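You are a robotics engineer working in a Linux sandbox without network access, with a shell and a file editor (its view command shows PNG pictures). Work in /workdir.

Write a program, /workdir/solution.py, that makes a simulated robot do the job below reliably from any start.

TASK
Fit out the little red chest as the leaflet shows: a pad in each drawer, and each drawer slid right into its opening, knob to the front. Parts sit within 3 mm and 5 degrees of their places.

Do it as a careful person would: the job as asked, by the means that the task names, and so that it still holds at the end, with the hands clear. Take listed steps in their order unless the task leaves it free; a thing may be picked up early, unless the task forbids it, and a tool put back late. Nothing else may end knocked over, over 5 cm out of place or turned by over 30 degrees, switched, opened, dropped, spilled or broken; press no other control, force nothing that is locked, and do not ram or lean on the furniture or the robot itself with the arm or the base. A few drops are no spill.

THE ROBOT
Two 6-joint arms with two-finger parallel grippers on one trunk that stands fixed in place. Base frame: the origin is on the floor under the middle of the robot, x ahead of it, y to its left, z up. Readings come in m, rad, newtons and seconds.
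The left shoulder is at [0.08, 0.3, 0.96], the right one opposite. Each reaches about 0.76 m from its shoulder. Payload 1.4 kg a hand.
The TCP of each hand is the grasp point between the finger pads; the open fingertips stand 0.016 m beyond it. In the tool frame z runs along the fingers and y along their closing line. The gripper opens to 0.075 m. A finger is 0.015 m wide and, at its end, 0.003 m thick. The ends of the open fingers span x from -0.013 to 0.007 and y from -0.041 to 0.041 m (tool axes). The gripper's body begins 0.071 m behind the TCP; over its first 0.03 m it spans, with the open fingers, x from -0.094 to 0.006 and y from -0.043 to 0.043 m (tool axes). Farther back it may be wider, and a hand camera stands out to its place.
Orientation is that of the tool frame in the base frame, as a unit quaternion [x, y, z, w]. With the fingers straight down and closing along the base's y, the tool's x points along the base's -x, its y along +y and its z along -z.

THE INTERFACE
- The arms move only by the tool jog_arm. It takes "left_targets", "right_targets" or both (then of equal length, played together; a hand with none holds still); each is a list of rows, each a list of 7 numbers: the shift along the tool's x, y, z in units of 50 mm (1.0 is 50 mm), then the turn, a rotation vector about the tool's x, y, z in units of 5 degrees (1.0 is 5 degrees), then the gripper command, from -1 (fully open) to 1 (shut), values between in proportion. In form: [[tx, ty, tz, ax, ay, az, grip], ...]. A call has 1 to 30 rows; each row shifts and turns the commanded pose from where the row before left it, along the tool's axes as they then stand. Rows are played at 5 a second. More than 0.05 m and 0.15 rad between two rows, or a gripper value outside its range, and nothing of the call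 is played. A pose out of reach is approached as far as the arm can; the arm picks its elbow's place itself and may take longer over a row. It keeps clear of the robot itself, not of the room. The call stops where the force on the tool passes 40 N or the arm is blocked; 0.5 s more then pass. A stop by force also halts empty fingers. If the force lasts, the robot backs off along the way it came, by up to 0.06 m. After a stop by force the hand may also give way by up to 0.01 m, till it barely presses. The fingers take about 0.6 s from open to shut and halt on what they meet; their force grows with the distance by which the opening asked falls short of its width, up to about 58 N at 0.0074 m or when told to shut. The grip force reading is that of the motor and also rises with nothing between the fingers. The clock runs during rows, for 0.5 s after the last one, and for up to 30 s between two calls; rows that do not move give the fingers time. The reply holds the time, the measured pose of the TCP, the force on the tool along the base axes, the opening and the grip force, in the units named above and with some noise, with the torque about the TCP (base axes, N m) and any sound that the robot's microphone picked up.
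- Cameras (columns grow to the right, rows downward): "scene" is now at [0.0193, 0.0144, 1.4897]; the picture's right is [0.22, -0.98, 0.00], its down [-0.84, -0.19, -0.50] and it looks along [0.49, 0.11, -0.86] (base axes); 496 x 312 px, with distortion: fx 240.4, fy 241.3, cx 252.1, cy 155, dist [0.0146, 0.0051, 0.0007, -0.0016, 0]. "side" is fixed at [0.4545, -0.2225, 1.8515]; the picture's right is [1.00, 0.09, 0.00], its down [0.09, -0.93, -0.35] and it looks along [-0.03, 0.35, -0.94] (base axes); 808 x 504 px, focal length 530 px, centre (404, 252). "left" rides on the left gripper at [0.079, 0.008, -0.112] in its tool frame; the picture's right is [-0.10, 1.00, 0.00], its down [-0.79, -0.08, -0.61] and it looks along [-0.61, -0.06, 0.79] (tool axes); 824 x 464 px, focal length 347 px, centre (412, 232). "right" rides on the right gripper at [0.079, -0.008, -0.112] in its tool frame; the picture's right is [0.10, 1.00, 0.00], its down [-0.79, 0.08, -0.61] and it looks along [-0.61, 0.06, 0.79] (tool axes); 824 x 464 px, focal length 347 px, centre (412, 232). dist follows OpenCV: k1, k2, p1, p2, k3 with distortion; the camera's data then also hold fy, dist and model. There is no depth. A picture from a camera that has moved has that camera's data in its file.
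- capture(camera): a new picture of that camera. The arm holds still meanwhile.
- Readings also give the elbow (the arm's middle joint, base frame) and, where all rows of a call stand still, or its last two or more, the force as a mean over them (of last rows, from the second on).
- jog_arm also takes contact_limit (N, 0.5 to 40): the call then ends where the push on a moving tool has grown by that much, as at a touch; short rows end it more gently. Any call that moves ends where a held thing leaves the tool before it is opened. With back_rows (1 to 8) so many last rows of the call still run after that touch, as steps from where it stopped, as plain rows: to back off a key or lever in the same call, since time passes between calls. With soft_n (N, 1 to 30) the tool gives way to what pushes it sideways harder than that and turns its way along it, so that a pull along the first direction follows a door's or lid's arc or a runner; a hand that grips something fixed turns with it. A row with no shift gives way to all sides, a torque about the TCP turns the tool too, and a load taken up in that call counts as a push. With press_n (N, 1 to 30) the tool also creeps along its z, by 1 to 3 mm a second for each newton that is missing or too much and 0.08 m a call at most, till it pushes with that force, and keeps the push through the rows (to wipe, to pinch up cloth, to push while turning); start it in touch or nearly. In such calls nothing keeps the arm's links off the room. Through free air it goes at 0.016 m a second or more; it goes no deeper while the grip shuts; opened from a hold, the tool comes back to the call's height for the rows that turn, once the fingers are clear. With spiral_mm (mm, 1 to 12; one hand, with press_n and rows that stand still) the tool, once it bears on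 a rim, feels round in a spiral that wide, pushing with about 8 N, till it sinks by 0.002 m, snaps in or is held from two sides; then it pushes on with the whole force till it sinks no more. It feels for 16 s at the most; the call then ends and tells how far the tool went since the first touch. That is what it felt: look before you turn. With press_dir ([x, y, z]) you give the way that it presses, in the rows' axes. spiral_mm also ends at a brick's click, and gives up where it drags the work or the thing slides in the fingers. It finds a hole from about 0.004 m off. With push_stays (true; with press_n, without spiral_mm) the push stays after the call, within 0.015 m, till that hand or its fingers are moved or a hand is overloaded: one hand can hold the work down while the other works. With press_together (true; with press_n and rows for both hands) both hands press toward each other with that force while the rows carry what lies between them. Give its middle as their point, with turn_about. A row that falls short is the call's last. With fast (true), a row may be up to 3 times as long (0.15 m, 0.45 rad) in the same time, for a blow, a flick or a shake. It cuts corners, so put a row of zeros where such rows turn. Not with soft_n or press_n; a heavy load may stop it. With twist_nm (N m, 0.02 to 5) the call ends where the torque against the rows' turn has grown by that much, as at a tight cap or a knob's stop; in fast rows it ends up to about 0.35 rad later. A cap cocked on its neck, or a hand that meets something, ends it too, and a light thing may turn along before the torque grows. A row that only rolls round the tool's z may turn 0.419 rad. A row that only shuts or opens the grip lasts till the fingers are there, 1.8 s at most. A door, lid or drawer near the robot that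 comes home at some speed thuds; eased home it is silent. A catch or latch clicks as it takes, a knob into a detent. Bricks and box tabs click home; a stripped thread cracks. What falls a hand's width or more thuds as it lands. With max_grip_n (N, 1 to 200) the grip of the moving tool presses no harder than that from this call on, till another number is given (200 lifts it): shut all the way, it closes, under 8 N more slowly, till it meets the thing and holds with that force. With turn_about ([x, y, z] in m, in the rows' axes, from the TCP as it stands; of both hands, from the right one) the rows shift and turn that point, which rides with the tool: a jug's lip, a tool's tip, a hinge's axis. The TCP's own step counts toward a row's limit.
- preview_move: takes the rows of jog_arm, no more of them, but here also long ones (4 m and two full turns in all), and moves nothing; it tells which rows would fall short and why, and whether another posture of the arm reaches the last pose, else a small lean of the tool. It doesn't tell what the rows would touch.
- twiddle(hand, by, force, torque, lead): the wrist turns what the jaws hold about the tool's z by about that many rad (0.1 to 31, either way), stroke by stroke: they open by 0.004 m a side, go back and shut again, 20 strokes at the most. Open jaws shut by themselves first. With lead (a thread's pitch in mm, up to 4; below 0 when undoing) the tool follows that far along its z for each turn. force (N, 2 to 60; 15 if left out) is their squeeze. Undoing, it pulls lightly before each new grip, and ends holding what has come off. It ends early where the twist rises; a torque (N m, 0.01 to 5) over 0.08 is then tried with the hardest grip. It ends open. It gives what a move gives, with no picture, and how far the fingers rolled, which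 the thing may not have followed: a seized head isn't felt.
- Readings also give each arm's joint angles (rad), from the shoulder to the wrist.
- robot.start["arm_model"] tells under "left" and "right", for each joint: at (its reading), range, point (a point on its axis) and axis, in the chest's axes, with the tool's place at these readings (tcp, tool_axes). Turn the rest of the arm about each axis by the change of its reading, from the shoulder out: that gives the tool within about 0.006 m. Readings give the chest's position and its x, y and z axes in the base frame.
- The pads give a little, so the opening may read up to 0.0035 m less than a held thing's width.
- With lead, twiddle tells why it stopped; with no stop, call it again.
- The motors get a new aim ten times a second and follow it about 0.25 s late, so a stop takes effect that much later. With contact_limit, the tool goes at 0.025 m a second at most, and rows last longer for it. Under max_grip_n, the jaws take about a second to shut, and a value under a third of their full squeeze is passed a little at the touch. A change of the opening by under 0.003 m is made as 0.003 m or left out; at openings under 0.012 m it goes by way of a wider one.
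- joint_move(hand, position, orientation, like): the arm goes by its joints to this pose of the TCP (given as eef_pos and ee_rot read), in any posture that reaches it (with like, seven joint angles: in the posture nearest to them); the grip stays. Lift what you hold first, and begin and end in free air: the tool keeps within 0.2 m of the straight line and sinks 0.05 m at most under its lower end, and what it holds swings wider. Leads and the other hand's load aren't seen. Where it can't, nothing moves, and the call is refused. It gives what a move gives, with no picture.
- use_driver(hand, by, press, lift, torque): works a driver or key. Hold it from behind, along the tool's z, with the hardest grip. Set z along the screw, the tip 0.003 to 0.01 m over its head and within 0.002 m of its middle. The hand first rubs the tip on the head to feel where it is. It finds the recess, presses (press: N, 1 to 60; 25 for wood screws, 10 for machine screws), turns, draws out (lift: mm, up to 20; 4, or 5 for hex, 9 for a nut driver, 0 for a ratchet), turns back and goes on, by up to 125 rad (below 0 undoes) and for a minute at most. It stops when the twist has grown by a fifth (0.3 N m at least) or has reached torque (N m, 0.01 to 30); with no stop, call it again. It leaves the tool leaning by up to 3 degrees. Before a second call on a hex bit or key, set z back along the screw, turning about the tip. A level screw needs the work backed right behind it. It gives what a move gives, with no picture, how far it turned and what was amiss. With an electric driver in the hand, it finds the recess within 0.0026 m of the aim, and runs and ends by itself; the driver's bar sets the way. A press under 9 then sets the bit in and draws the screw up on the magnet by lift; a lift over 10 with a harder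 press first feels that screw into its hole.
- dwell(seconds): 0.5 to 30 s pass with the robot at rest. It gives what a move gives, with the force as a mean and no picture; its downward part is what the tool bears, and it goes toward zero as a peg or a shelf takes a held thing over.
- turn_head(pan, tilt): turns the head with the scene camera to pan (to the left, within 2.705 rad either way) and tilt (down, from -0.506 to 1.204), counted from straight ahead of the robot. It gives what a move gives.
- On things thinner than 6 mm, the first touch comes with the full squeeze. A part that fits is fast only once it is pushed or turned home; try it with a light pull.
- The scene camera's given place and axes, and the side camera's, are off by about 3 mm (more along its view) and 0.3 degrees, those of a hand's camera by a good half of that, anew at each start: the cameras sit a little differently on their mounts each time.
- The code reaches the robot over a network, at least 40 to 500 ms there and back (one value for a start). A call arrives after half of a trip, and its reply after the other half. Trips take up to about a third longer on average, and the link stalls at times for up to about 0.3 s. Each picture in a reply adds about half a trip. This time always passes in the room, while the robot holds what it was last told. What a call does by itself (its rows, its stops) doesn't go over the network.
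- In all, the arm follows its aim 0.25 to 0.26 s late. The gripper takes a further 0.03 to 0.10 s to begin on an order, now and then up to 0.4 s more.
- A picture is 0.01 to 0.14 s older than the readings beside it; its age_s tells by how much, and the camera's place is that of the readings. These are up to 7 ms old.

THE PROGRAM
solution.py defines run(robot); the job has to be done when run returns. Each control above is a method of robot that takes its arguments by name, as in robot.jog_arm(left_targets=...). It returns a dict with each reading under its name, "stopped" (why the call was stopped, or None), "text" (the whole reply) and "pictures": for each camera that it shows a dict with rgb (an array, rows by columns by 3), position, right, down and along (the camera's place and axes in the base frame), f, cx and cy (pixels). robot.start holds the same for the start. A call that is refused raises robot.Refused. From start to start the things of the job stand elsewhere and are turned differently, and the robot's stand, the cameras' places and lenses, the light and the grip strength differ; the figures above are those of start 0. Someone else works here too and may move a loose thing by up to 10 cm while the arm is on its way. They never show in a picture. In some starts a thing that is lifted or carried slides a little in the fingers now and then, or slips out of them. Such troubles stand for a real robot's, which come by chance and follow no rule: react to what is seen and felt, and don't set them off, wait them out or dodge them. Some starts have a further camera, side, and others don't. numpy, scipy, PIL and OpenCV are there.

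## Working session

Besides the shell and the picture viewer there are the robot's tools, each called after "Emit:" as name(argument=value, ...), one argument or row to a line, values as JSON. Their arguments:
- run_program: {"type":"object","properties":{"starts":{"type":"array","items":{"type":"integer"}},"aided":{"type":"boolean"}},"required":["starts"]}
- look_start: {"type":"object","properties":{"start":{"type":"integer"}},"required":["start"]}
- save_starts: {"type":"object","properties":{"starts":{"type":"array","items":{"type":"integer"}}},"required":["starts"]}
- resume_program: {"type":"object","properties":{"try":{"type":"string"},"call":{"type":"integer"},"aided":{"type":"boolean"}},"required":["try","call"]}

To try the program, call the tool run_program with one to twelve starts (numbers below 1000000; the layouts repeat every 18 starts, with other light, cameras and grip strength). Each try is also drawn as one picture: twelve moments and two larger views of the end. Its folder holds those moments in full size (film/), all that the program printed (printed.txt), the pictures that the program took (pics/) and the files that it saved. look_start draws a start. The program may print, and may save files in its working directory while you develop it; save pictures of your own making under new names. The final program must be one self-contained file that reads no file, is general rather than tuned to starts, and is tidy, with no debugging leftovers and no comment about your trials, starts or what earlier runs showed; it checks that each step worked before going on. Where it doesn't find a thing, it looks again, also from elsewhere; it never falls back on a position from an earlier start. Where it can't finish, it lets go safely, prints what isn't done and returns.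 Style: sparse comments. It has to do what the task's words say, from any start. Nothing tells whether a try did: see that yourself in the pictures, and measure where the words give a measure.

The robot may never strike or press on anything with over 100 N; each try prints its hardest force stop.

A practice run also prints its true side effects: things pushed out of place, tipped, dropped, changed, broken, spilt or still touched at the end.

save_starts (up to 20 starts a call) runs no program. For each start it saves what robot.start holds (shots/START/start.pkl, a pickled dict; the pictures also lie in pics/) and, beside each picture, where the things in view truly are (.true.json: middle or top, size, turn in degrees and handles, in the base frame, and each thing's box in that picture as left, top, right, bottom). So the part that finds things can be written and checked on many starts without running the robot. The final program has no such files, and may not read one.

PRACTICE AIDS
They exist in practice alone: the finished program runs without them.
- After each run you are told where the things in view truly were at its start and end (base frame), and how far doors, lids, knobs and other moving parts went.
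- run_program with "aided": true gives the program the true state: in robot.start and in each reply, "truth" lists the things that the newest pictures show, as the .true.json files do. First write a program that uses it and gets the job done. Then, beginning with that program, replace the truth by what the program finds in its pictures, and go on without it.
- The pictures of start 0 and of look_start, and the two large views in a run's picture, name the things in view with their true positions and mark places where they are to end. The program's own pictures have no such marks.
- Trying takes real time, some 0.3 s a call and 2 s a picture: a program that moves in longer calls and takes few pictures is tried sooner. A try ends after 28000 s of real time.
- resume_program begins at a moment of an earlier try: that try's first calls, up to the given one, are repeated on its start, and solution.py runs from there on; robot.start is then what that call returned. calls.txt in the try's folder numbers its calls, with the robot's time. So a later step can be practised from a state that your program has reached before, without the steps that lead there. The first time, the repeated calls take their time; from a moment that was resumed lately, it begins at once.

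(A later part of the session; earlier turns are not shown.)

```bash
cd /workdir; cat src/h_handler.py
```

```text
# ---------------------------------------------------------------- handling

class Handler(Observer):
    """The single actions. Each measures first, checks what it did, and raises Trouble if that is amiss."""

    def reach(self, arm, T):
        q, slack = arm.joints(T)
        if slack < 0:
            raise Trouble(f"out of the {arm.name} arm's reach")
        self.travel(arm, q)

    def holding(self, arm):
        least, most = (0.024, 0.05) if arm.load.kind in PADS else (0.051, 0.059)
        return least < arm.opening < most

    def regard(self, arm, view):
        """Find the load between the fingers anew, as it may have slid."""
        load = arm.load.squeezed(arm.opening)
        T, support, _ = refit(view, load, arm.pose @ arm.held, self.world.items(), GRIPPED, SLIPPED)
        if support < 0.25 or not self.holding(arm):
            raise Trouble(f"the {arm.load.kind} part isn't held as it should be")
        arm.held = inv(arm.pose) @ T

    def release(self, arm, T):
        """Open the fingers; their load is then taken to be at T."""
        thing, arm.load = arm.load, None
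        arm.grip(OPENING[thing.kind] - 0.004)
        thing.T = T

    def withdraw(self, arm, height=0.04):
        arm.follow([arm.nearest(raised(arm.pose, height))], SLOW)

    def pick(self, arm, thing, grasp):
        arm.grip(OPENING[thing.kind])
        view = self.inspect(arm, thing, thing.T @ grasp)
        if thing.kind in DRAWERS and knob_lead(view, thing, self.world.items(thing)) < -0.15:
            thing.T = turned(thing.T)
            raise Trouble(f"the {thing.kind} drawer's knob is at its other end")
        if thing.inside:
            self.check_pad(view, thing)
        above, at = descent(thing.T @ grasp)
        if self.world.clearance(placed(at, hand_balls(arm.opening)), thing) < 0.001:
            raise Trouble(f"no room for the fingers at the {thing.kind} part")
        self.reach(arm, above)
        arm.line([at], SLOW)
        if gap(arm.pose, at)[0] > 0.009:
            raise Trouble(f"the fingers met something at the {thing.kind} part")
        arm.settle(at, 0.002)
        held = inv(arm.pose) @ thing.T
        arm.grip(0.0)
        arm.load, arm.held = thing, held
        thing.lose()
        if not self.holding(arm):
            raise Trouble(f"the fingers missed the {thing.kind} part")
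        arm.line([above], SLOW)
        self.regard(arm, arm.look())

    def put(self, arm, place):
        self.reach(arm, raised(place, 0.03) @ inv(arm.held))
        with contextlib.suppress(Trouble):
            self.regard(arm, arm.look())
        if not self.holding(arm):
            raise Trouble(f"the {arm.load.kind} part has slipped out")
        arm.line([raised(place, 0.008) @ inv(arm.held)], SLOW)
        arm.line([raised(place, -0.001) @ inv(arm.held)], CREEP, False)
        self.release(arm, flat(arm.pose @ arm.held))
        self.withdraw(arm)

    def drag(self, arm, thing, path, place):
        """Draw a part over the table with the fingertips on it, or in it."""
        arm.grip(SHUT)
        self.inspect(arm, thing, thing.T @ path[0])
        above, start, end = thing.T @ path
        self.reach(arm, above)
        arm.line([raised(start, 0.012)], SLOW)
        arm.line([raised(start, -0.005)], CREEP, False)
        thing.T = place
        arm.line([raised(end, -0.005)], 2 * CREEP, False)
        arm.line([raised(arm.pose, 0.015)], CREEP, False)
        self.withdraw(arm)

    def push(self, arm, stroke, hand, count):
        """Push the chest low down at one spot, the fingertips following that spot as it turns."""
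        chest = self.world.chest
        arm.grip(SHUT)
        yaw = np.arctan2(*(chest.T[:3, 3] - arm.base)[1::-1])
        self.inspect(arm, chest, pose(p=chest.T[:3, 3]) @ rz(yaw) @ shift(-0.09, 0, 0.07) @ tool(0, 0.3))
        states = chest.T @ pushed(PUSH_TWISTS[stroke], np.linspace(0, count, 4 * count + 1))
        frames = states @ PUSH_FRAMES[stroke]
        self.reach(arm, frames[0] @ shift(-0.016) @ hand)
        arm.line([frames[0] @ shift(-0.002) @ hand], SLOW)
        chest.T = states[len(states) // 2]
        arm.line(frames @ shift(0.002) @ hand, 2 * CREEP, False)
        chest.T = states[-1]
        arm.line([frames[-1] @ shift(-0.018) @ hand], SLOW)

    def fill(self, arm, drawer, filling):
        """Set the held pad into the drawer, and see that it lies on the drawer's floor."""
        pad = arm.load
        self.regard(arm, self.inspect(arm, drawer, drawer.T @ filling[0] @ inv(arm.held)))
        self.reach(arm, drawer.T @ filling[0] @ inv(arm.held))
        self.regard(arm, arm.look())
        path = drawer.T @ filling @ inv(arm.held)
        arm.settle(path[0], 0.002)
        arm.line(path[1:2], SLOW)
        arm.settle(path[1], 0.002)
        arm.line(path[2:], CREEP, False)
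        self.release(arm, None)
        for _ in range(4):
            if arm.opening < 0.056:
                arm.grip(0.04)
                arm.line([raised(arm.pose, 0.005)], CREEP, False)
                arm.grip(0.062)
        self.withdraw(arm)
        drawer.inside = [(pad.kind, SEATED)]
        self.world.parts.remove(pad)
        self.check_pad(self.inspect(arm, drawer, path[-1]), drawer)

    def check_pad(self, view, drawer):
        kind = drawer.inside[0][0]
        place = lodging(view, drawer, kind)
        drawer.inside = [] if place is None else [(kind, place)]
        if place is None:
            self.world.parts.append(Thing(kind, last=drawer.T))
        if not drawer.seated():
            raise Trouble(f"the {drawer.kind} drawer's pad isn't seated")

    def tamp(self, arm, drawer, hand):
        """Stroke a pad that is caught on the rim into its drawer, and press it down."""
        arm.grip(SHUT)
        near = drawer.T @ shift(z=0.05) @ hand
        with contextlib.suppress(Trouble):
            self.check_pad(self.inspect(arm, drawer, near), drawer)
        if drawer.inside and not drawer.seated():
            above, *stroke = drawer.T @ tamping(drawer.inside[0][1]) @ hand
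            self.reach(arm, above)
            arm.line(stroke, CREEP, False)
            self.withdraw(arm)
            self.check_pad(self.inspect(arm, drawer, near), drawer)

    def sight(self, arm):
        """Measure the chest and the load in one picture; returns the load's pose in the chest's frame."""
        view, chest = arm.look(), self.world.chest
        T, support, _ = refit(view, chest, chest.T, arm.carried(arm.pose), NEAR, ROUGH)
        if support < 0.3:
            raise Trouble("the chest isn't where it was")
        chest.T = T
        self.regard(arm, view)
        return inv(T) @ arm.pose @ arm.held

    def slide(self, arm, cell, sliding):
        """Slide the held drawer more than half way into its cell."""
        world, chest = self.world, self.world.chest
        self.regard(arm, self.inspect(arm, chest, chest.T @ sliding[0] @ inv(arm.held)))
        self.reach(arm, chest.T @ sliding[0] @ inv(arm.held))
        try:
            self.sight(arm)
            for stage in (sliding[1:2], sliding[2:6], sliding[6:]):
                path = chest.T @ stage @ inv(arm.held)
                arm.line(path, CREEP, False)
                if len(path) == 1:
                    arm.settle(path[0])
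                place = self.sight(arm)
                miss = (place - stage[-1]) @ (0, 0.045, 0, 1)
                note('    miss', np.round(miss[:3] * 1000, 1))
                if np.linalg.norm(miss) > 0.008:
                    raise Trouble(f"the {arm.load.kind} drawer missed its opening")
        except Trouble:
            depth = (inv(sliding[0]) @ inv(chest.T) @ arm.pose @ arm.held)[1, 3]
            arm.line([pose(p=-depth * chest.T[:3, 1]) @ arm.pose], 2 * CREEP, False)
            raise
        self.release(arm, None)
        world.set_in(cell, home(cell)[1, 3] - place[1, 3])
        arm.line([raised(arm.pose, 0.012), pose(p=0.03 * UP - 0.02 * chest.T[:3, 1]) @ arm.pose], SLOW)

    def gauge(self, arm, cell, near):
        """Measure how far the drawers in the chest stand out."""
        world, chest = self.world, self.world.chest
        view = self.inspect(arm, chest, near)
        for i, drawer in enumerate(world.drawers[:len(world.out)]):
            others = [item for item in chest.items() if item[0] not in (drawer.kind, *PADS)]
            T, support, _ = fit(view, drawer, chest.T @ home(i) @ shift(y=-world.out[i]), others, DRAWN)
            if support > 0.3:
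                world.set_in(i, -(inv(chest.T @ home(i)) @ T)[1, 3])

    def poke(self, arm, cell, style):
        """Push a drawer home by its knob."""
        world, chest = self.world, self.world.chest
        arm.grip(SHUT)
        self.gauge(arm, cell, chest.T @ poking(cell, world.out[cell])[style, 0])
        start, end = chest.T @ poking(cell, world.out[cell])[style]
        self.reach(arm, start)
        arm.settle(start)
        arm.line([end], 1.5 * CREEP, False)
        world.set_in(cell, min(world.out[cell] / 2, 0.002))
        arm.line([pose(p=-0.025 * chest.T[:3, 1]) @ end], SLOW)
        self.gauge(arm, cell, arm.pose)
```

```bash
cd /workdir; cat src/i_fitter.py
```

```text
# ---------------------------------------------------------------- planning

BLOCKED = 2.5


class NoWay(Trouble):
    pass


def cheapest(cost):
    return np.unravel_index(np.argmin(cost), cost.shape)


def bulk(path, opening):
    return placed(path, hand_balls(opening)).reshape(-1, 4)


class Fitter(Handler):
    """Chooses the next action from the map alone, so that it can go on from whatever has happened."""

    def __init__(self, robot):
        super().__init__(robot)
        self.reserved = []

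    def crowding(self, balls, *but):
        """Cost of each row of balls for the parts that are in its way, or nearly."""
        cost = np.zeros(balls.shape[:-2])
        for thing in self.world.things(*but):
            distance = thing.distance(balls)
            cost += np.where(distance > 0.004, 40 * np.maximum(0.014 - distance, 0),
                             np.inf if thing is self.world.chest else BLOCKED)
        return cost

    def effort(self, paths, opening, *but, margin=0.0):
        """Cost, for each arm, of each path of tool poses; infinite where that arm can't follow it."""
        cost = np.full((2,) + paths.shape[:-3], np.inf)
        for arm, own in zip(self.arms, cost):
            q, slack = arm.joints(paths)
            good = slack.min(-1) > 0.04 + 5 * margin
            if good.any():
                balls = arm.balls(q[good], opening).reshape(good.sum(), -1, 4)
                free = (self.world.room(balls) > 0.01 + margin) & (self.world.headroom(balls) > 0.003)
                strain = 3 * np.maximum(0.22 - slack.min(-1)[good], 0)
                own[good] = np.where(free, strain + self.crowding(balls, *but), np.inf)
        return cost + self.whim(cost.shape)

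    def grasping(self, thing, places):
        """Cost of each grasp of the thing at each place, for each arm."""
        return GRASP_COSTS + self.effort(descent(places[:, None] @ GRASPS[thing.kind]), OPENING[thing.kind], thing)

    def spacing(self, thing, places, solids):
        """Distance of the thing at each place from these balls, seen from above."""
        points = apply(places, grid(*np.linspace(-SHAPES[thing.kind].half, SHAPES[thing.kind].half, 4).T, [0]))
        balls = np.vstack([np.zeros((1, 4)), *solids])
        balls = balls[balls[:, 2] - balls[:, 3] < TABLE + 0.045]
        distance, index = cKDTree(balls[:, :2]).query(points[..., :2])
        return (distance - balls[index, 3]).min(-1)

    def berths(self, thing, places):
        """Cost of leaving the thing at each place."""
        world = self.world
        others = [placed(other.T, outline(other.kind)) for other in world.things(thing)]
        space = np.minimum(self.spacing(thing, places, others + self.reserved[-1:]), world.footing(thing.kind, places))
        good = (space > 0.02) & (world.room(placed(places, outline(thing.kind))) > 0.035)
        unwelcome = self.spacing(thing, places, self.reserved) < 0.025
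        return np.where(good, 15 * np.maximum(0.045 - space, 0) + 1.2 * unwelcome, np.inf)

    def places(self, thing):
        places = grid(np.arange(0.24, 0.64, 0.035), np.arange(-0.5, 0.5, 0.035), np.arange(12) * np.pi / 6)
        places = on_table(*(places + self.random.uniform(-0.5, 0.5, places.shape) * (0.02, 0.02, 0.5)).T)
        return places[self.berths(thing, places) < np.inf]

    def dragging(self, thing):
        """Places to drag the thing to, the hand's first and last poses for that, their costs, and what is swept."""
        angle, length = grid(np.arange(16) * np.pi / 8, (0.03, 0.05, 0.075, 0.1, 0.13, 0.16, 0.2)).T
        ways = np.c_[np.cos(angle), np.sin(angle)]
        hooked = thing.kind in DRAWERS and not thing.inside
        play = hooked / abs(ways / (0.018, 0.034)).max(1)
        places, ends = (thing.T @ shift(*(ways.T * way)) for way in (length, length + play))
        hands = drag_hands(0.025 if thing.inside else 0.022, SHAPES[thing.kind].height)
        awkward = 0.3 * (1 + hands[:, 2, 2])
        best = np.argsort(self.effort(descent(thing.T @ hands), SHUT, thing) + awkward)[:, :16].ravel()
        first, last = np.broadcast_arrays(thing.T @ hands[best], ends[:, None] @ hands[best])
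        paths = np.stack([raised(first, 0.045), first, last], 2)
        swept = placed(np.linspace(thing.T, places, 9, axis=1)[:, 1:], outline(thing.kind)).reshape(len(ways), -1, 4)
        cost = self.crowding(swept, thing) + 6 * length + np.where(self.world.room(swept) > 0.004, 0, np.inf)
        return places, paths, cost[:, None] + awkward[best] + self.effort(paths, SHUT, thing), swept

    def make_room(self, balls, *but):
        """Move one part out of the way of these balls; returns whether there was one."""
        self.reserved.append(balls)
        for part in self.world.things(self.world.chest, *but):
            if part.distance(balls) <= 0.004:
                if len(self.reserved) > 5:
                    raise Trouble("the parts block each other")
                self.bring(part, rest=lambda grasps: 0.0)
                return True
        return False

    def bring(self, thing, goal=np.inf, rest=lambda grasps: np.inf):
        """Take the next step towards holding the thing by a grasp that the goal allows, or leaving it at rest.

        goal is the cost of going on with each arm and grasp; rest gives that of each place.
        Returns the arm and the grasp's number once the thing is held in such a way.
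        """
        now = self.grasping(thing, thing.T[None])[:, 0]
        holding, places = np.broadcast_to(goal, now.shape), None
        if (now + goal).min() > 1.3:
            dragged, paths, drags, swept = self.dragging(thing)
            places = np.concatenate([dragged, self.places(thing)])
            grasps = self.grasping(thing, places)
            grasps[grasps >= BLOCKED] = np.inf
            berths = self.berths(thing, places) + 1.5 * gap(places, thing.T)[0]
            for _ in range(3):
                lying = berths + np.minimum(rest(grasps), 1 + (grasps + holding[:, None]).min((0, 2)))
                holding = np.minimum(goal, (grasps + lying[:, None]).min(1))
            drags = drags + 1.5 + lying[:len(dragged), None]
            if drags.min() < (now + holding).min():
                a, p, h = cheapest(drags)
                if not self.make_room(np.vstack([swept[p], bulk(paths[p, h], SHUT)]), thing):
                    self.drag(self.arms[a], thing, inv(thing.T) @ paths[p, h], dragged[p])
                return None
        a, g = cheapest(now + holding)
        if (now + holding)[a, g] == np.inf:
            raise NoWay(f"no way to handle the {thing.kind} part")
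        grasp = GRASPS[thing.kind][g]
        if self.make_room(bulk(descent(thing.T @ grasp), OPENING[thing.kind]), thing):
            return None
        self.pick(self.arms[a], thing, grasp)
        if holding[a, g] == np.broadcast_to(goal, now.shape)[a, g]:
            return a, g
        self.put(self.arms[a], places[np.argmin(grasps[a, :, g] + lying)])
        return None

    def supply(self, cell):
        """Work towards a pad in this cell's drawer."""
        drawer = self.world.drawers[cell]
        rivals = [other for other, kind in zip(self.world.drawers, PADS) if kind == PADS[cell] and not other.inside]
        pads = sorted((part for part in self.world.parts if part.kind == PADS[cell]),
                      key=lambda pad: sum(gap(pad.T, other.T)[0] * (1 if other is drawer else -1) for other in rivals))
        paths = drawer.T @ FILLINGS[:, [0, 1, 3]] @ GRASPS[PADS[cell]][:, None, None]
        for pad in pads:
            cost = self.effort(paths, 0.06, drawer, pad)
            with contextlib.suppress(NoWay):
                if cost.min() > 0.7:
                    self.bring(drawer, rest=lambda grasps: 3 * np.sort(grasps, 2)[..., :4].mean(2).min(0))
                elif held := self.bring(pad, np.where(cost < BLOCKED, cost, np.inf).min(2)):
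                    self.fill(self.arms[held[0]], drawer, FILLINGS[cost[held].argmin()])
                return
        raise NoWay(f"no way to get a pad into the {drawer.kind} drawer")

    def seat(self, drawer):
        hands = pointing(*grid(np.arange(12) * np.pi / 6, (0.2, 0.45, 0.7), (0, 1.57, -1.57)).T)
        paths = drawer.T @ tamping(drawer.inside[0][1]) @ hands[:, None]
        cost = self.effort(paths, SHUT, drawer) + hands[:, 2, 2]
        a, h = cheapest(cost)
        if not self.make_room(bulk(paths[h], SHUT), drawer):
            self.tamp(self.arms[a], drawer, hands[h])

    def access(self, chests, cell, margin=0.0):
        """Cost of sliding this cell's drawer into the chest at these poses, by arm, pose, grasp and side."""
        world = self.world
        ways = chests[:, None, None] @ SLIDINGS[cell][:, [0, 4, 7]]
        paths = ways[:, None] @ GRASPS["teal"][:SLIDING_GRASPS, None, None]
        but = world.chest, world.drawers[cell]
        cost = self.effort(paths, 0.068, *but, margin=margin)
        pokes = self.effort(chests[:, None, None] @ poking(cell, 0.04), SHUT, *world.things(), margin=margin)
        return cost + pokes.min((0, 2))[:, None, None]

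    def corridor(self, chest):
        return placed(chest, grid(np.linspace(-0.07, 0.07, 8), np.linspace(-0.18, -0.05, 8), [0.02], [0.01]))

    def turn_chest(self, cell):
        """Search for pushes after which the chest's front can be reached, and make the first."""
        world, chest = self.world, self.world.chest
        parts = world.things(chest)

        def final(states, margin):
            """Cost of the chest staying at these poses."""
            cost = np.max([self.access(states, c, margin).min((0, 2, 3)) for c in range(cell, 4)], 0)
            return np.minimum(cost, 1.5) + np.where(cost < np.inf, 0, np.inf)

        def standing(states):
            return (world.footing("chest", states) > 0.015) & (world.room(placed(states, outline("chest"))) > 0.012)

        def hit(balls):
            return np.stack([part.distance(balls) <= 0.004 for part in parts], -1)

        goals = on_table(*grid(np.arange(0.26, 0.64, 0.03), np.arange(-0.4, 0.4, 0.03), np.arange(24) * np.pi / 12).T)
        goals = goals[standing(goals)]
        entries = goals[:, None] @ np.array([SLIDINGS[c, 0, i] for c in (0, 3) for i in (0, 7)]) @ GRASPS["teal"][0]
        goals = goals[np.any([arm.joints(entries)[1].min(1) > 0.1 for arm in self.arms], 0)]
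        goals = goals[world.room(self.corridor(goals)) > 0.035]
        if not len(goals):
            raise Trouble("no place for the chest")
        goals = cKDTree(np.c_[goals[:, :2, 3] / 0.035, goals[:, :2, 0] / 0.45])

        moves = pushed(PUSH_TWISTS, 1.0)
        hands = np.stack([PUSH_FRAMES @ shift(-0.016), moves @ PUSH_FRAMES], 1)[:, None] @ PUSH_HANDS[:, None]
        beam, best = [(0.0, chest.T, [], np.zeros(len(parts), bool))], (np.inf, None)
        for _ in range(12):
            grown = []
            for cost, state, plan, moved in beam:
                after = state @ moves
                efforts = self.effort(state @ hands, SHUT, *world.things(), margin=0.004)
                for stroke in np.flatnonzero(standing(after) & (efforts.min((0, 2)) < np.inf)):
                    a, h = cheapest(efforts[:, stroke])
                    going_on = bool(plan) and plan[-1][0] == stroke and efforts[plan[-1][1], stroke, plan[-1][2]] < 1
                    a, h = plan[-1][1:3] if going_on else (a, h)
                    balls = np.vstack([bulk(state @ hands[stroke, h], SHUT),
                                       placed(after[stroke], outline("chest") + (0, 0, 0, 0.006))])
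                    now = moved | hit(balls)
                    price = (0.4 if going_on else 1.0) + efforts[a, stroke, h] + 1.2 * (now.sum() - moved.sum())
                    grown.append((cost + price, after[stroke], plan + [(stroke, a, h, balls)], now))
            if not grown:
                break
            states = np.array([node[1] for node in grown])
            costs = np.array([node[0] for node in grown])
            to_go = goals.query(np.c_[states[:, :2, 3] / 0.035, states[:, :2, 0] / 0.45])[0]
            for i in [i for i in np.argsort(costs) if to_go[i] < 0.8 and costs[i] < best[0]][:25]:
                total = costs[i] + 2 * final(states[i, None], 0.008)[0]
                if total < best[0]:
                    best = total, grown[i]
            beam, taken = [], set()
            for i in np.argsort(costs + 0.9 * to_go):
                key = tuple(np.round(np.r_[states[i, :2, 3] / 0.02, yaw_of(states[i]) / 0.2]))
                if key not in taken and len(beam) < 14 and costs[i] + 0.4 * to_go[i] + 0.4 < best[0]:
                    beam.append(grown[i])
                    taken.add(key)
        if best[1] is None:
            raise Trouble("no way to push the chest round")
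        _, state, plan, _ = best[1]
        count = 1 + (len(plan) > 1 and plan[1][:3] == plan[0][:3])
        self.reserved += [np.vstack([self.corridor(state)] + [step[3] for step in plan])]
        if not self.make_room(np.vstack([step[3] for step in plan[:count]])):
            stroke, a, h, _ = plan[0]
            self.push(self.arms[a], stroke, PUSH_HANDS[h], count)

    def fetch(self):
        """Bring in a part that lies out of reach, before the chest comes to stand in the way."""
        for part in self.world.parts:
            if self.grasping(part, part.T[None]).min() == np.inf:
                with contextlib.suppress(NoWay):
                    self.bring(part, rest=lambda grasps: 3 * grasps.min((0, 2)))
                    return True
        return False

    def install(self, cell):
        """Work towards this cell's drawer being in the chest."""
        world, chest, drawer = self.world, self.world.chest, self.world.drawers[cell]
        cost = self.access(chest.T[None], cell)[:, 0]
        if cost.min() == np.inf:
            return self.fetch() or self.turn_chest(cell)
        self.reserved.append(self.corridor(chest.T))
        a, g, side = cheapest(cost)
        way = chest.T @ SLIDINGS[cell, side]
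        if self.make_room(np.vstack([bulk(way @ GRASPS[drawer.kind][g], 0.068),
                                     *placed(way, outline(drawer.kind) + (0, 0, 0, 0.006))]), drawer):
            return
        goal = np.full((2, len(GRASP_COSTS)), np.inf)
        goal[:, :SLIDING_GRASPS] = np.where(cost < BLOCKED, cost, np.inf).min(2)
        if held := self.bring(drawer, goal):
            self.slide(self.arms[held[0]], cell, SLIDINGS[cell, cost[held].argmin()])

    def close(self, cell):
        world = self.world
        paths = world.chest.T @ poking(cell, world.out[cell])
        cost = self.effort(paths, SHUT, world.chest)
        a, style = cheapest(cost)
        if cost.min() == np.inf:
            self.turn_chest(cell)
        elif not self.make_room(bulk(paths[style], SHUT)):
            self.poke(self.arms[a], cell, style)

    def advance(self):
        """Do the next thing that the job needs; returns False when nothing is left."""
        world, cell = self.world, len(self.world.out)
        self.reserved = []
        if world.out and max(world.out) > 0.0015:
            self.close(int(np.argmax(world.out)))
        elif cell == 4:
            return False
        elif not self.front_known:
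            self.find_front()
        elif not world.drawers[cell].inside:
            if self.access(world.chest.T[None], cell).min() < np.inf:
                self.reserved.append(self.corridor(world.chest.T))
            self.reserved.append(np.zeros((0, 4)))
            self.supply(cell)
        elif not world.drawers[cell].seated():
            self.seat(world.drawers[cell])
        else:
            self.install(cell)
        return True

    def set_down(self, arm):
        """Put the load on a free spot nearby, away from whatever has gone missing."""
        world, thing = self.world, arm.load
        view = self.head_view(*HEAD[0])
        self.review(view)
        self.find(view, LEVEL)
        self.reserved = [np.array([[*lost.last[:3, 3], 0.14] for lost in self.missing()]).reshape(-1, 4)]
        places = np.concatenate([[flat(thing.last), flat(arm.pose @ arm.held)], self.places(thing)])
        cost = self.effort(descent(places @ inv(arm.held)), OPENING[thing.kind])[self.arms.index(arm)]
        cost += self.berths(thing, places).clip(0, 9) + 3 * gap(places, arm.pose @ arm.held)[0]
        self.put(arm, places[cost.argmin()])

    def free_hand(self):
        """Let go safely of whatever is held, and park the arm."""
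        arm = self.busy
        if arm is None:
            return
        if arm.load:
            self.withdraw(arm, 0.02)
        if arm.load and self.holding(arm):
            self.set_down(arm)
        elif arm.load:
            arm.load = None
        self.park(arm)

    def work(self):
        """Returns whether the job is done."""
        troubles = 0
        for _ in range(90):
            try:
                self.free_hand()
                self.survey()
                if not self.advance():
                    return True
                self.setbacks = max(self.setbacks - 1, 0)
            except (Trouble, self.robot.Refused) as trouble:
                print("Looking again:", trouble)
                troubles += 1
                self.setbacks += 1
                if troubles > 15:
                    break
        return False


def run(robot):
    fitter = Fitter(robot)
    for arm in fitter.arms:
        fitter.park(arm)
    if not fitter.work():
        print("Not done")
```

```bash
cd /workdir; cat dev/lib.py dev/harness.py dev/t_e.py dev/t_plan.py dev/plans.sh dev/brief.sh dev/ed.py dev/sheet2.py; cat solution.py
```

```text
import glob,pickle,os,sys,time
_src=''.join(open(f).read() for f in sorted(glob.glob('/workdir/src/[a-z]_*.py')))
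_fn=f'/tmp/_all{os.getuid()}.py'
try:
    if not os.path.exists(_fn) or open(_fn).read()!=_src: open(_fn,'w').write(_src)
except OSError: pass
exec(compile(_src,_fn,'exec'))
np.set_printoptions(precision=2,suppress=True,linewidth=180)
cam_pose=camera_pose
def tcp(r,h): return pose(Rotation.from_quat(r[h+'_ee_rot']).as_matrix(),r[h+'_eef_pos'])
def own(T,opening):
    return [apply(T,BODY)]+[apply(T,(FINGER+(0,opening/2,0))*(1,s,1)) for s in (1,-1)]
def truth_pose(t):
    T=on_table(*t['centre'][:2],np.radians(t['yaw']))
    return T@shift(y=0.0075) if t['name']=='card drawer' else T@shift(y=-0.0965) if t['name']=='leaflet' else T
def vec(T):
    v=to_vector(T); return ' '.join('%.1f'%x for x in v[:3]*1000)+' / '+' '.join('%.1f'%x for x in np.degrees(v[3:]))
def draw(view,items,k=1,gamma=0.7):
    im=(np.clip(view.rgb*0.5,0,1)**gamma*255).astype(np.uint8)[...,::-1].copy()
    im=cv2.resize(im,None,fx=k,fy=k,interpolation=cv2.INTER_CUBIC)
    for kind,T in items:
        P=apply(T,SHAPES[kind].edge); P=P[cast(view.origin,P-view.origin,items)[0]>0.998]; U=view.project(P); U=U[view.sample(view.open,U)>.5]
        for u in U: cv2.circle(im,tuple(np.round((u+.5)*k-.5).astype(int).clip(-9999,9999).tolist()),1 if k>2 else 0,(0,255,0),-1)
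    return im
def note(*a): pass
def load_fit(path):
    """view and record of a fit saved by the harness"""
    d=pickle.load(open(path,'rb')); folder=os.path.dirname(path); n=int(os.path.basename(path)[1:5])
    import json
    f=min(glob.glob(f'{folder}/pics/*_{d["arm"]}.json'),key=lambda j:(abs(np.array(json.load(open(j))['position'])-d['pic']['position']).sum().round(4),abs(int(os.path.basename(j).split('_')[0])-n*1.1)))[:-4]+'png'
    pic=dict(d['pic'],rgb=cv2.imread(f)[...,::-1]); T=d['T']@inv(d['mount'])
    view=View(pic,d['T'],own(T,d['opening']),T[:2,3]); d['tool']=T
    return view,d
# dev wrapper: logs every action against the truth, saves overlays of the hand fits
from lib import *
import lib
LOG=open('log.txt','w') if os.getcwd()!='/workdir/dev' else sys.stdout
def log(*a): print(*a,file=LOG,flush=True)
def xy(T): return 'None' if T is None else '(%.0f,%.0f,%.0f)'%(T[0,3]*1000,T[1,3]*1000,np.degrees(yaw_of(T)))
S={}
def name(k): return k if isinstance(k,str) else 'sq'+k[0]
class Spy:
    def __init__(s,robot): s.r=robot; s.start=robot.start; s.Refused=robot.Refused; s.n=0; s.last=robot.start; s.truth=None; s.k=0; s.p=0; S['spy']=s
    def __getattr__(s,name):
        def call(**k):
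            s.n+=1
            r=getattr(s.r,name)(**k)
            if name=='capture': s.truth=r.get('truth'); s.pic=r['pictures'][k['camera']]; s.p=s.n
            else:
                s.last=r
                if 'sound' in r.get('text','') or 'hear' in r.get('text',''): log('  SOUND',s.n,[l for l in r['text'].split('\n') if 'sound' in l or 'hear' in l])
            if r.get('stopped'): log('  STOP',s.n,name,r['stopped'][:150])
            return r
        return call
    def near(s,T,r=0.06):
        out=[]
        for t in s.truth or []:
            if t['name']!='leaflet' and np.hypot(*(np.array(t['centre'][:2])-T[:2,3]))<r:
                G=truth_pose(t); out.append('%s(%.0f,%.0f,%.0f z%.0f%s)'%(t['name'].split()[0 if 'pad' in t['name'] else 1],G[0,3]*1000,G[1,3]*1000,t['yaw'],t['centre'][2]*1000-740,' t%.0f'%t['tilt'] if t['tilt']>0.9 else ''))
        return ' '.join(out)
_fit=lib.fit
def fit(view,thing,start,others,spread):
    r=_fit(view,thing,start,others,spread); spy=S['spy']
    if view.size[0]>400:
        if spread!=ROUGH or len(others)<3: log('      fit',spy.p,thing.kind,'%.2f'%r[1],'moved',vec(inv(start)@r[0]))
        S.setdefault('fits',[]).append((thing.kind,r[1],r[0])); spy.k+=1
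        if spread not in (ROUGH,GRIPPED) or r[1]>S.get('best',(0,0))[1] or S['best'][0]!=spy.p:
            if spread==ROUGH: S['best']=(spy.p,r[1])
            cv2.imwrite(f'v{spy.p:04d}_{name(thing.kind)}.jpg',draw(view,thing.items(r[0])+others),[1,88])
            pickle.dump(dict(pic={k:v for k,v in spy.pic.items() if k!='rgb'},T=view.T,kind=thing.kind,inside=thing.inside,start=start,others=others,spread=spread,result=r,truth=spy.truth,opening=S['f'].busy.opening,mount=S['f'].busy.mount,arm=S['f'].busy.name),open(f'f{spy.p:04d}_{name(thing.kind)}.pkl','wb'))
    return r
lib.fit=fit
VERBOSE=[0]
_play=Arm.play
def play(self,aims,free):
    q0=self.q.copy()
    try: _play(self,aims,free)
    finally:
        e=self.forward(aims[-1])[:3,3]-self.pose[:3,3]
        if VERBOSE[0] or np.linalg.norm(e)>(0.018 if free else 0.02): log('      play',self.robot.n,len(aims),'free' if free else '','lag',np.round(e*1000),'at',np.round(self.pose[:3,3]*1000),'q3 %.2f'%self.q[2])
Arm.play=play
def wrap_action(name,describe):
    inner=getattr(Fitter,name)
    def outer(self,*a):
        log(f'{self.robot.n:4d} {name}',describe(self,*a))
        S['target']=a[1] if name=='fill' else self.world.chest if name=='slide' else None
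        try: return inner(self,*a)
        except Trouble as e: log('   !!',name,e); raise
    setattr(Fitter,name,outer)
def which(G,g): return int(np.argmin([abs(x-g).sum() for x in G]))
wrap_action('pick',lambda s,arm,t,g:f'{arm.name} {t.kind} {xy(t.T)} g{which(GRASPS[t.kind],g)}')
wrap_action('put',lambda s,arm,p:f'{arm.name} {xy(p)}')
wrap_action('drag',lambda s,arm,t,path,p:f'{arm.name} {t.kind} {xy(t.T)}>{xy(p)} lean %.1f'%np.arccos(-path[0,2,2]))
wrap_action('push',lambda s,arm,st,h,c:f'{arm.name} {xy(s.world.chest.T)} stroke {st} x{c} hand {which(PUSH_HANDS,h)} > {xy(s.world.chest.T@pushed(PUSH_TWISTS[st],float(c)))}')
wrap_action('fill',lambda s,arm,d,f:f'{arm.name} {d.kind} {xy(d.T)}')
wrap_action('slide',lambda s,arm,c,sl:f'{arm.name} cell {c} side {which(SLIDINGS[c],sl)} {xy(s.world.chest.T)}')
wrap_action('poke',lambda s,arm,c,st:f'{arm.name} cell {c} style {st}')
wrap_action('tamp',lambda s,arm,d,h:f'{arm.name} {d.kind}')
wrap_action('find_front',lambda s:'')
wrap_action('set_down',lambda s,arm:'')
_measure=Fitter.measure
def measure(self,arm,view,thing):
    T0=thing.T; S['fits']=[]
    try: _measure(self,arm,view,thing)
    finally: log('    measure',self.robot.p,thing.kind,np.round([f[1] for f in S['fits']],2),xy(T0),'>',xy(thing.T),'|',self.robot.near(thing.T))
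Fitter.measure=measure
_regard=Fitter.regard
def regard(self,arm,view):
    _regard(self,arm,view); t=S.get('target'); tr=self.robot.truth
    if t is not None and t.T is not None and tr:
        L=arm.pose@arm.held; names={'chest':'drawer chest case','black':'brooch pad','cream':'ring pad'}
        def true(kind,T):
            c=[x for x in tr if x['name']==names.get(kind,'card drawer')]
            return min(c,key=lambda x:np.linalg.norm(np.array(x['centre'])-T[:3,3])) if c else None
        a,b=true(t.kind,t.T),true(arm.load.kind,L)
        if a and b:
            c=(0,0,0.011) if arm.load.kind in PADS else (0,-0.0075,0.015)
            e=apply(inv(t.T)@L,c)[0]-apply(inv(facing(truth_pose(a),t.T)),b['centre'])[0]
            log('      in-hand error',np.round(e*1000,1),'tilt est %.0f true %.0f'%(np.degrees(np.arccos((inv(t.T)@L)[2,2])),b['tilt']))
Fitter.regard=regard
_gauge=Fitter.gauge
def gauge(self,*a):
    _gauge(self,*a); log('    out',np.round(np.array(self.world.out)*1000,1))
Fitter.gauge=gauge
_survey=Fitter.survey
def survey(self):
    w=self.world; before={t:t.T for t in [w.chest]+w.parts}
    try: _survey(self)
    finally:
        for t,T in before.items():
            if T is not t.T: log('    survey',self.robot.p,t.kind,xy(T),'>',xy(t.T),'|',self.robot.near(t.T if t.T is not None else t.last,0.02 if t.T is not None else 0.15) if t.T is not None or t.last is not None else '')
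Fitter.survey=survey
_init=Fitter.__init__
def init(self,robot): S['f']=self; _init(self,robot)
Fitter.__init__=init
lib.note=log
def report(truth):
    """errors of the end state against the leaflet"""
    c=[t for t in truth if 'chest' in t['name']][0]; C=truth_pose(c); out=[]
    for t in truth:
        if 'pad' in t['name'] or t['name']=='card drawer':
            p=apply(inv(C),t['centre'])[0]*1000; out.append('%s(%.0f,%.0f,%.0f)'%(t['name'][0],*p))
    return ' '.join(out)
def run(robot):
    spy=Spy(robot); t=time.time()
    try: lib.run(spy)
    finally: log('end calls',spy.n,'clock',spy.last.get('clock'),'real %.0f'%(time.time()-t))
from lib import *
ims=[]
for f in sys.argv[1:]:
    view,d=load_fit(f); t=Thing(d['kind']); t.inside=d['inside']; T=d['result'][0]; items=t.items(T)+d['others']
    p,n,sh,st=edge_matches(view,items,3); px=view.project(p); good=(st*np.exp(-0.5*(sh/0.8)**2)).sum(1)
    ins=view.sample(view.rgb,px-2.5*n); out=view.sample(view.rgb,px+2.5*n)
    print(f,len(p),'support %.2f'%d['result'][1],'best strength',np.percentile(st.max(1),(25,50,75)),'shift',np.percentile(abs(sh[:,0]),(25,50,75)),'grey',view.grey)
    dark=np.where((ins.mean(1)<out.mean(1))[:,None],ins,out); print('  dark',np.median(dark,0),'light',np.median(ins+out-dark,0))
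    k=3; im=cv2.resize((np.clip(view.rgb*0.5,0,1)**.7*255).astype(np.uint8)[...,::-1],None,fx=k,fy=k,interpolation=cv2.INTER_CUBIC)
    for u,g in zip(px,good): cv2.circle(im,tuple(np.round((u+.5)*k-.5).astype(int).tolist()),2,(0,255,0) if g>0.1 else (0,0,255),-1)
    c=(px.mean(0)*k).astype(int).clip((400,350),(824*k-400,464*k-350)); ims.append(im[c[1]-350:c[1]+350,c[0]-400:c[0]+400])
while len(ims)%2: ims.append(ims[0]*0)
cv2.imwrite('a.png',np.vstack([np.hstack(ims[i:i+2]) for i in range(0,len(ims),2)]))
# offline test of the planner: true layouts, actions succeed as planned (pushes with noise)
from lib import *
import lib
K=pickle.load(open('kinds.pkl','rb'))
class Rob:
    def __init__(s,n):
        s.start=pickle.load(open(f'../shots/{n}/start.pkl','rb')); s.pic=pickle.load(open(glob.glob(f'../runs/00[67]_start{n}/shot01.pkl')[0],'rb'))['pic']
    def turn_head(s,**k): pass
    def capture(s,camera): return {'pictures':{'scene':s.pic}}
def xy(T): return '(%d,%d,%d)'%(T[0,3]*100,T[1,3]*100,np.degrees(yaw_of(T)))
class Dry(Fitter):
    def say(s,t): s.acts.append(t); s.frames.append([(t.kind,t.T.copy()) for t in s.world.things()])
    def pick(s,arm,thing,grasp): arm.load,arm.held=thing,inv(grasp); thing.lose()
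    def put(s,arm,place): t=arm.load; t.T=place; arm.load=None; s.say(f'{arm.name[0]}:{t.kind}>{xy(place)}')
    def drag(s,arm,t,hand,place): t.T=place@rz(s.rng.normal()*0.1); s.say(f'{arm.name[0]}:DRAG {t.kind}>{xy(place)}')
    def push(s,arm,stroke,hand,count):
        c=s.world.chest; c.T=c.T@pushed(PUSH_TWISTS[stroke]*(1+s.rng.normal(size=3)*0.15),float(count)); s.say(f'{arm.name[0]}:PUSH{stroke}x{count}>{xy(c.T)}')
    def fill(s,arm,d,f): d.inside=[(arm.load.kind,SEATED)]; s.world.parts.remove(arm.load); arm.load=None; s.say(arm.name[0]+':fill')
    def slide(s,arm,cell,sl): arm.load=None; s.world.set_in(cell,0.038); s.say(arm.name[0]+':slide')
    def poke(s,arm,cell,style): s.world.set_in(cell,0.0)
def dry(n,seed=0,jolt=False):
    f=Dry(Rob(n)); f.acts=[]; f.frames=[]; f.rng=np.random.default_rng(seed); w=f.world; f.survey(); f.front_known=True
    for t in w.things():
        k,G=min([x for x in K[n] if x[0]==t.kind],key=lambda x:gap(x[1],t.T)[0]); t.T=facing(t.T,G)
    if jolt:
        for _ in range(200):
            t=w.chest if f.rng.random()<0.5 else w.parts[f.rng.integers(8)]; a=f.rng.uniform(0,6.28); T=shift(0.085*np.cos(a),0.085*np.sin(a))@t.T
            b=placed(T,outline(t.kind))
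            if w.clearance(b,t)>0.012 and w.footing(t.kind,T[None])[0]>0.005: t.T=T; f.acts.append(f'[{t.kind} jolted {xy(T)}]'); break
    t0=time.time(); ok=False; err=0
    for i in range(45):
        try:
            if not f.advance(): ok=True; break
        except Trouble as e:
            f.acts.append(f'!{e}'); err+=1
            if err>2: break
    print(n,'OK' if ok else 'FAIL','%.0fs'%(time.time()-t0),len(f.acts),' '.join(f.acts),flush=True)
    return f
if __name__=='__main__':
    a=sys.argv[1:]; seed=0
    if a and a[0].startswith('s'): seed=int(a.pop(0)[1:])
    for n in map(int,a) if a else range(18): dry(n,seed*100+n,seed>0)
export OMP_NUM_THREADS=1
(for s in "$@"; do python t_plan.py s$s 0 1 2 3 4 5 6 7 8; done > /tmp/p0.txt 2>&1 & for s in "$@"; do python t_plan.py s$s 9 10 11 12 13 14 15 16 17; done > /tmp/p1.txt 2>&1; wait)
cat /tmp/p0.txt /tmp/p1.txt > /tmp/plans.txt; grep -c OK /tmp/plans.txt; grep -v ' OK' /tmp/plans.txt; awk '{printf "%s:%s ",$1,$4}' /tmp/plans.txt
# brief.sh folder : the log without the routine lines
grep -vE "^      fit|^    survey 6 |^    measure|in-hand|^    miss|^    lodging|^    out" /workdir/runs/$1/log.txt | cut -c1-${2:-140}
def sub(p,*pairs):
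    p='/workdir/'+p; s=open(p).read()
    for a,b in pairs:
        assert a in s,(p,a)
        s=s.replace(a,b)
    open(p,'w').write(s)
def between(p,start,end,new):
    p='/workdir/'+p; s=open(p).read(); a=s.index(start); b=s.index(end,a) if end else len(s)
    open(p,'w').write(s[:a]+new+s[b:])
import sys,glob,cv2,numpy as np
# sheet2.py cols scale crop(x0,y0,x1,y1 or -) files...
cols=int(sys.argv[1]); k=float(sys.argv[2]); crop=None if sys.argv[3]=='-' else list(map(int,sys.argv[3].split(',')))
ims=[]
for f in sys.argv[4:]:
    im=cv2.imread(f)
    if crop: im=im[crop[1]:crop[3],crop[0]:crop[2]]
    im=cv2.resize(im,None,fx=k,fy=k,interpolation=cv2.INTER_AREA if k<1 else cv2.INTER_CUBIC)
    if im.shape!=(ims or [im])[0].shape: im=cv2.resize(im,ims[0].shape[1::-1])
    cv2.putText(im,f.split('/')[-1][:-4],(3,14),0,0.45,(0,255,255),1); ims.append(im)
while len(ims)%cols: ims.append(ims[0]*0)
cv2.imwrite('/workdir/dev/a.png',np.vstack([np.hstack(ims[i:i+cols]) for i in range(0,len(ims),cols)]))
import sys
sys.path.insert(0,'/workdir/dev')
from harness import run
```

```bash
cd /workdir/dev; python t_e.py ../runs/018_start4/f0021_black.pkl ../runs/018_start14/f0041_sqblack.pkl ../runs/018_start14/f0106_teal.pkl ../runs/018_start14/f0259_black.pkl; cat mkset.py; cat t_hand2.py
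```

```text
../runs/018_start4/f0021_black.pkl 60 support 0.18 best strength [0.01 0.03 0.05] shift [0.31 1.49 2.15] grey [112.73 112.61 109.9 ]
  dark [0.19 0.15 0.14] light [0.54 0.53 0.51]
../runs/018_start14/f0041_sqblack.pkl 57 support 0.20 best strength [0.   0.01 0.06] shift [0.1  0.49 2.3 ] grey [153.5  149.04 145.21]
  dark [0.18 0.13 0.11] light [0.59 0.54 0.26]
../runs/018_start14/f0106_teal.pkl 71 support 0.23 best strength [0.   0.03 0.09] shift [0.13 0.33 0.56] grey [151.67 145.36 141.26]
  dark [0.14 0.12 0.07] light [0.48 1.02 0.9 ]
../runs/018_start14/f0259_black.pkl 109 support 0.27 best strength [0.01 0.04 0.25] shift [0.31 1.14 2.17] grey [151.1  144.61 136.36]
  dark [0.26 0.24 0.23] light [0.33 0.3  0.3 ]
# evaluation set: hand views with a trusted pose (from truth, via the best-fitting thing)
from lib import *
import json
K=pickle.load(open('kinds.pkl','rb'))
S=[]
for n in range(18):
  for f in sorted(glob.glob(f'../runs/00[67]_start{n}/shot*.pkl')):
    d=pickle.load(open(f,'rb'))
    if not isinstance(d,dict) or 'pic' not in d or d['pic']['rgb'].shape[0]<400: continue
    if n==0 and not S: print(f,d.keys(), [ (k,type(v)) for k,v in d.items()])
    S.append(f)
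print(len(S),S[:12])
from lib import *
K=pickle.load(open('kinds.pkl','rb'))
NAME={'drawer chest case':('chest',),'card drawer':DRAWERS,'ring pad':('cream',),'brooch pad':('black',)}
def items_of(s,truth):
    out=[]
    for t in truth:
        if t['name'] in NAME:
            T=truth_pose(t); k=min([x for x in K[s] if x[0] in NAME[t['name']]],key=lambda x:gap(x[1],T)[0]+0.1*gap(x[1],T)[1])[0]; out.append((k,T))
    return out
def load(f):
    d=pickle.load(open(f,'rb')); h=d['cam']; T=tcp(d['r'],h)
    v=View(d['pic'],cam_pose(d['pic']),own(T,d['r'][h+'_opening']),T[:2,3])
    return d,h,T,v
if __name__=='__main__':
  ims=[]
  for s in map(int,sys.argv[1:]):
    for f in sorted(glob.glob(f'../runs/00[67]_start{s}/shot*_[crb]*.pkl')):
        d,h,T,v=load(f); items=items_of(s,d['truth']); res=[]; o=''; t0=time.time()
        items.sort(key=lambda x:np.linalg.norm(x[1][:3,3]-T[:3,3]))
        for k,G in items:
            if np.linalg.norm(G[:2,3]-T[:2,3])>0.2: continue
            st=np.arange(-0.036,0.037,0.006)
            R=search(v,k,grid(st+G[0,3],st+G[1,3]),v.open,1)
            if not R or R[0][0]<0.4: o+=f' | {k} none'; continue
            S=R[0][1]
            if k not in DRAWERS and abs(wrap(yaw_of(S)-yaw_of(G)))>1.6: S=S@pose(rz(np.pi))
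            F,sup=fit(v,k,S,res); res.append((k,F)); E=F@inv(G)
            o+=f' | {k} {R[0][0]:.2f} {sup:.2f} d{(F[:3,3]-G[:3,3])*1000} r{np.degrees(rotvec(E[:3,:3]))}'
        np.set_printoptions(precision=1)
        print(s,f.split('/')[-1][4:6],h[0],'%.1fs'%(time.time()-t0),o)
        ims.append(draw(v,res)[::-1,::-1])
  while len(ims)%2: ims.append(ims[0]*0)
  cv2.imwrite('a.png',np.vstack([np.hstack(ims[i:i+2]) for i in range(0,min(len(ims),8),2)]))
```

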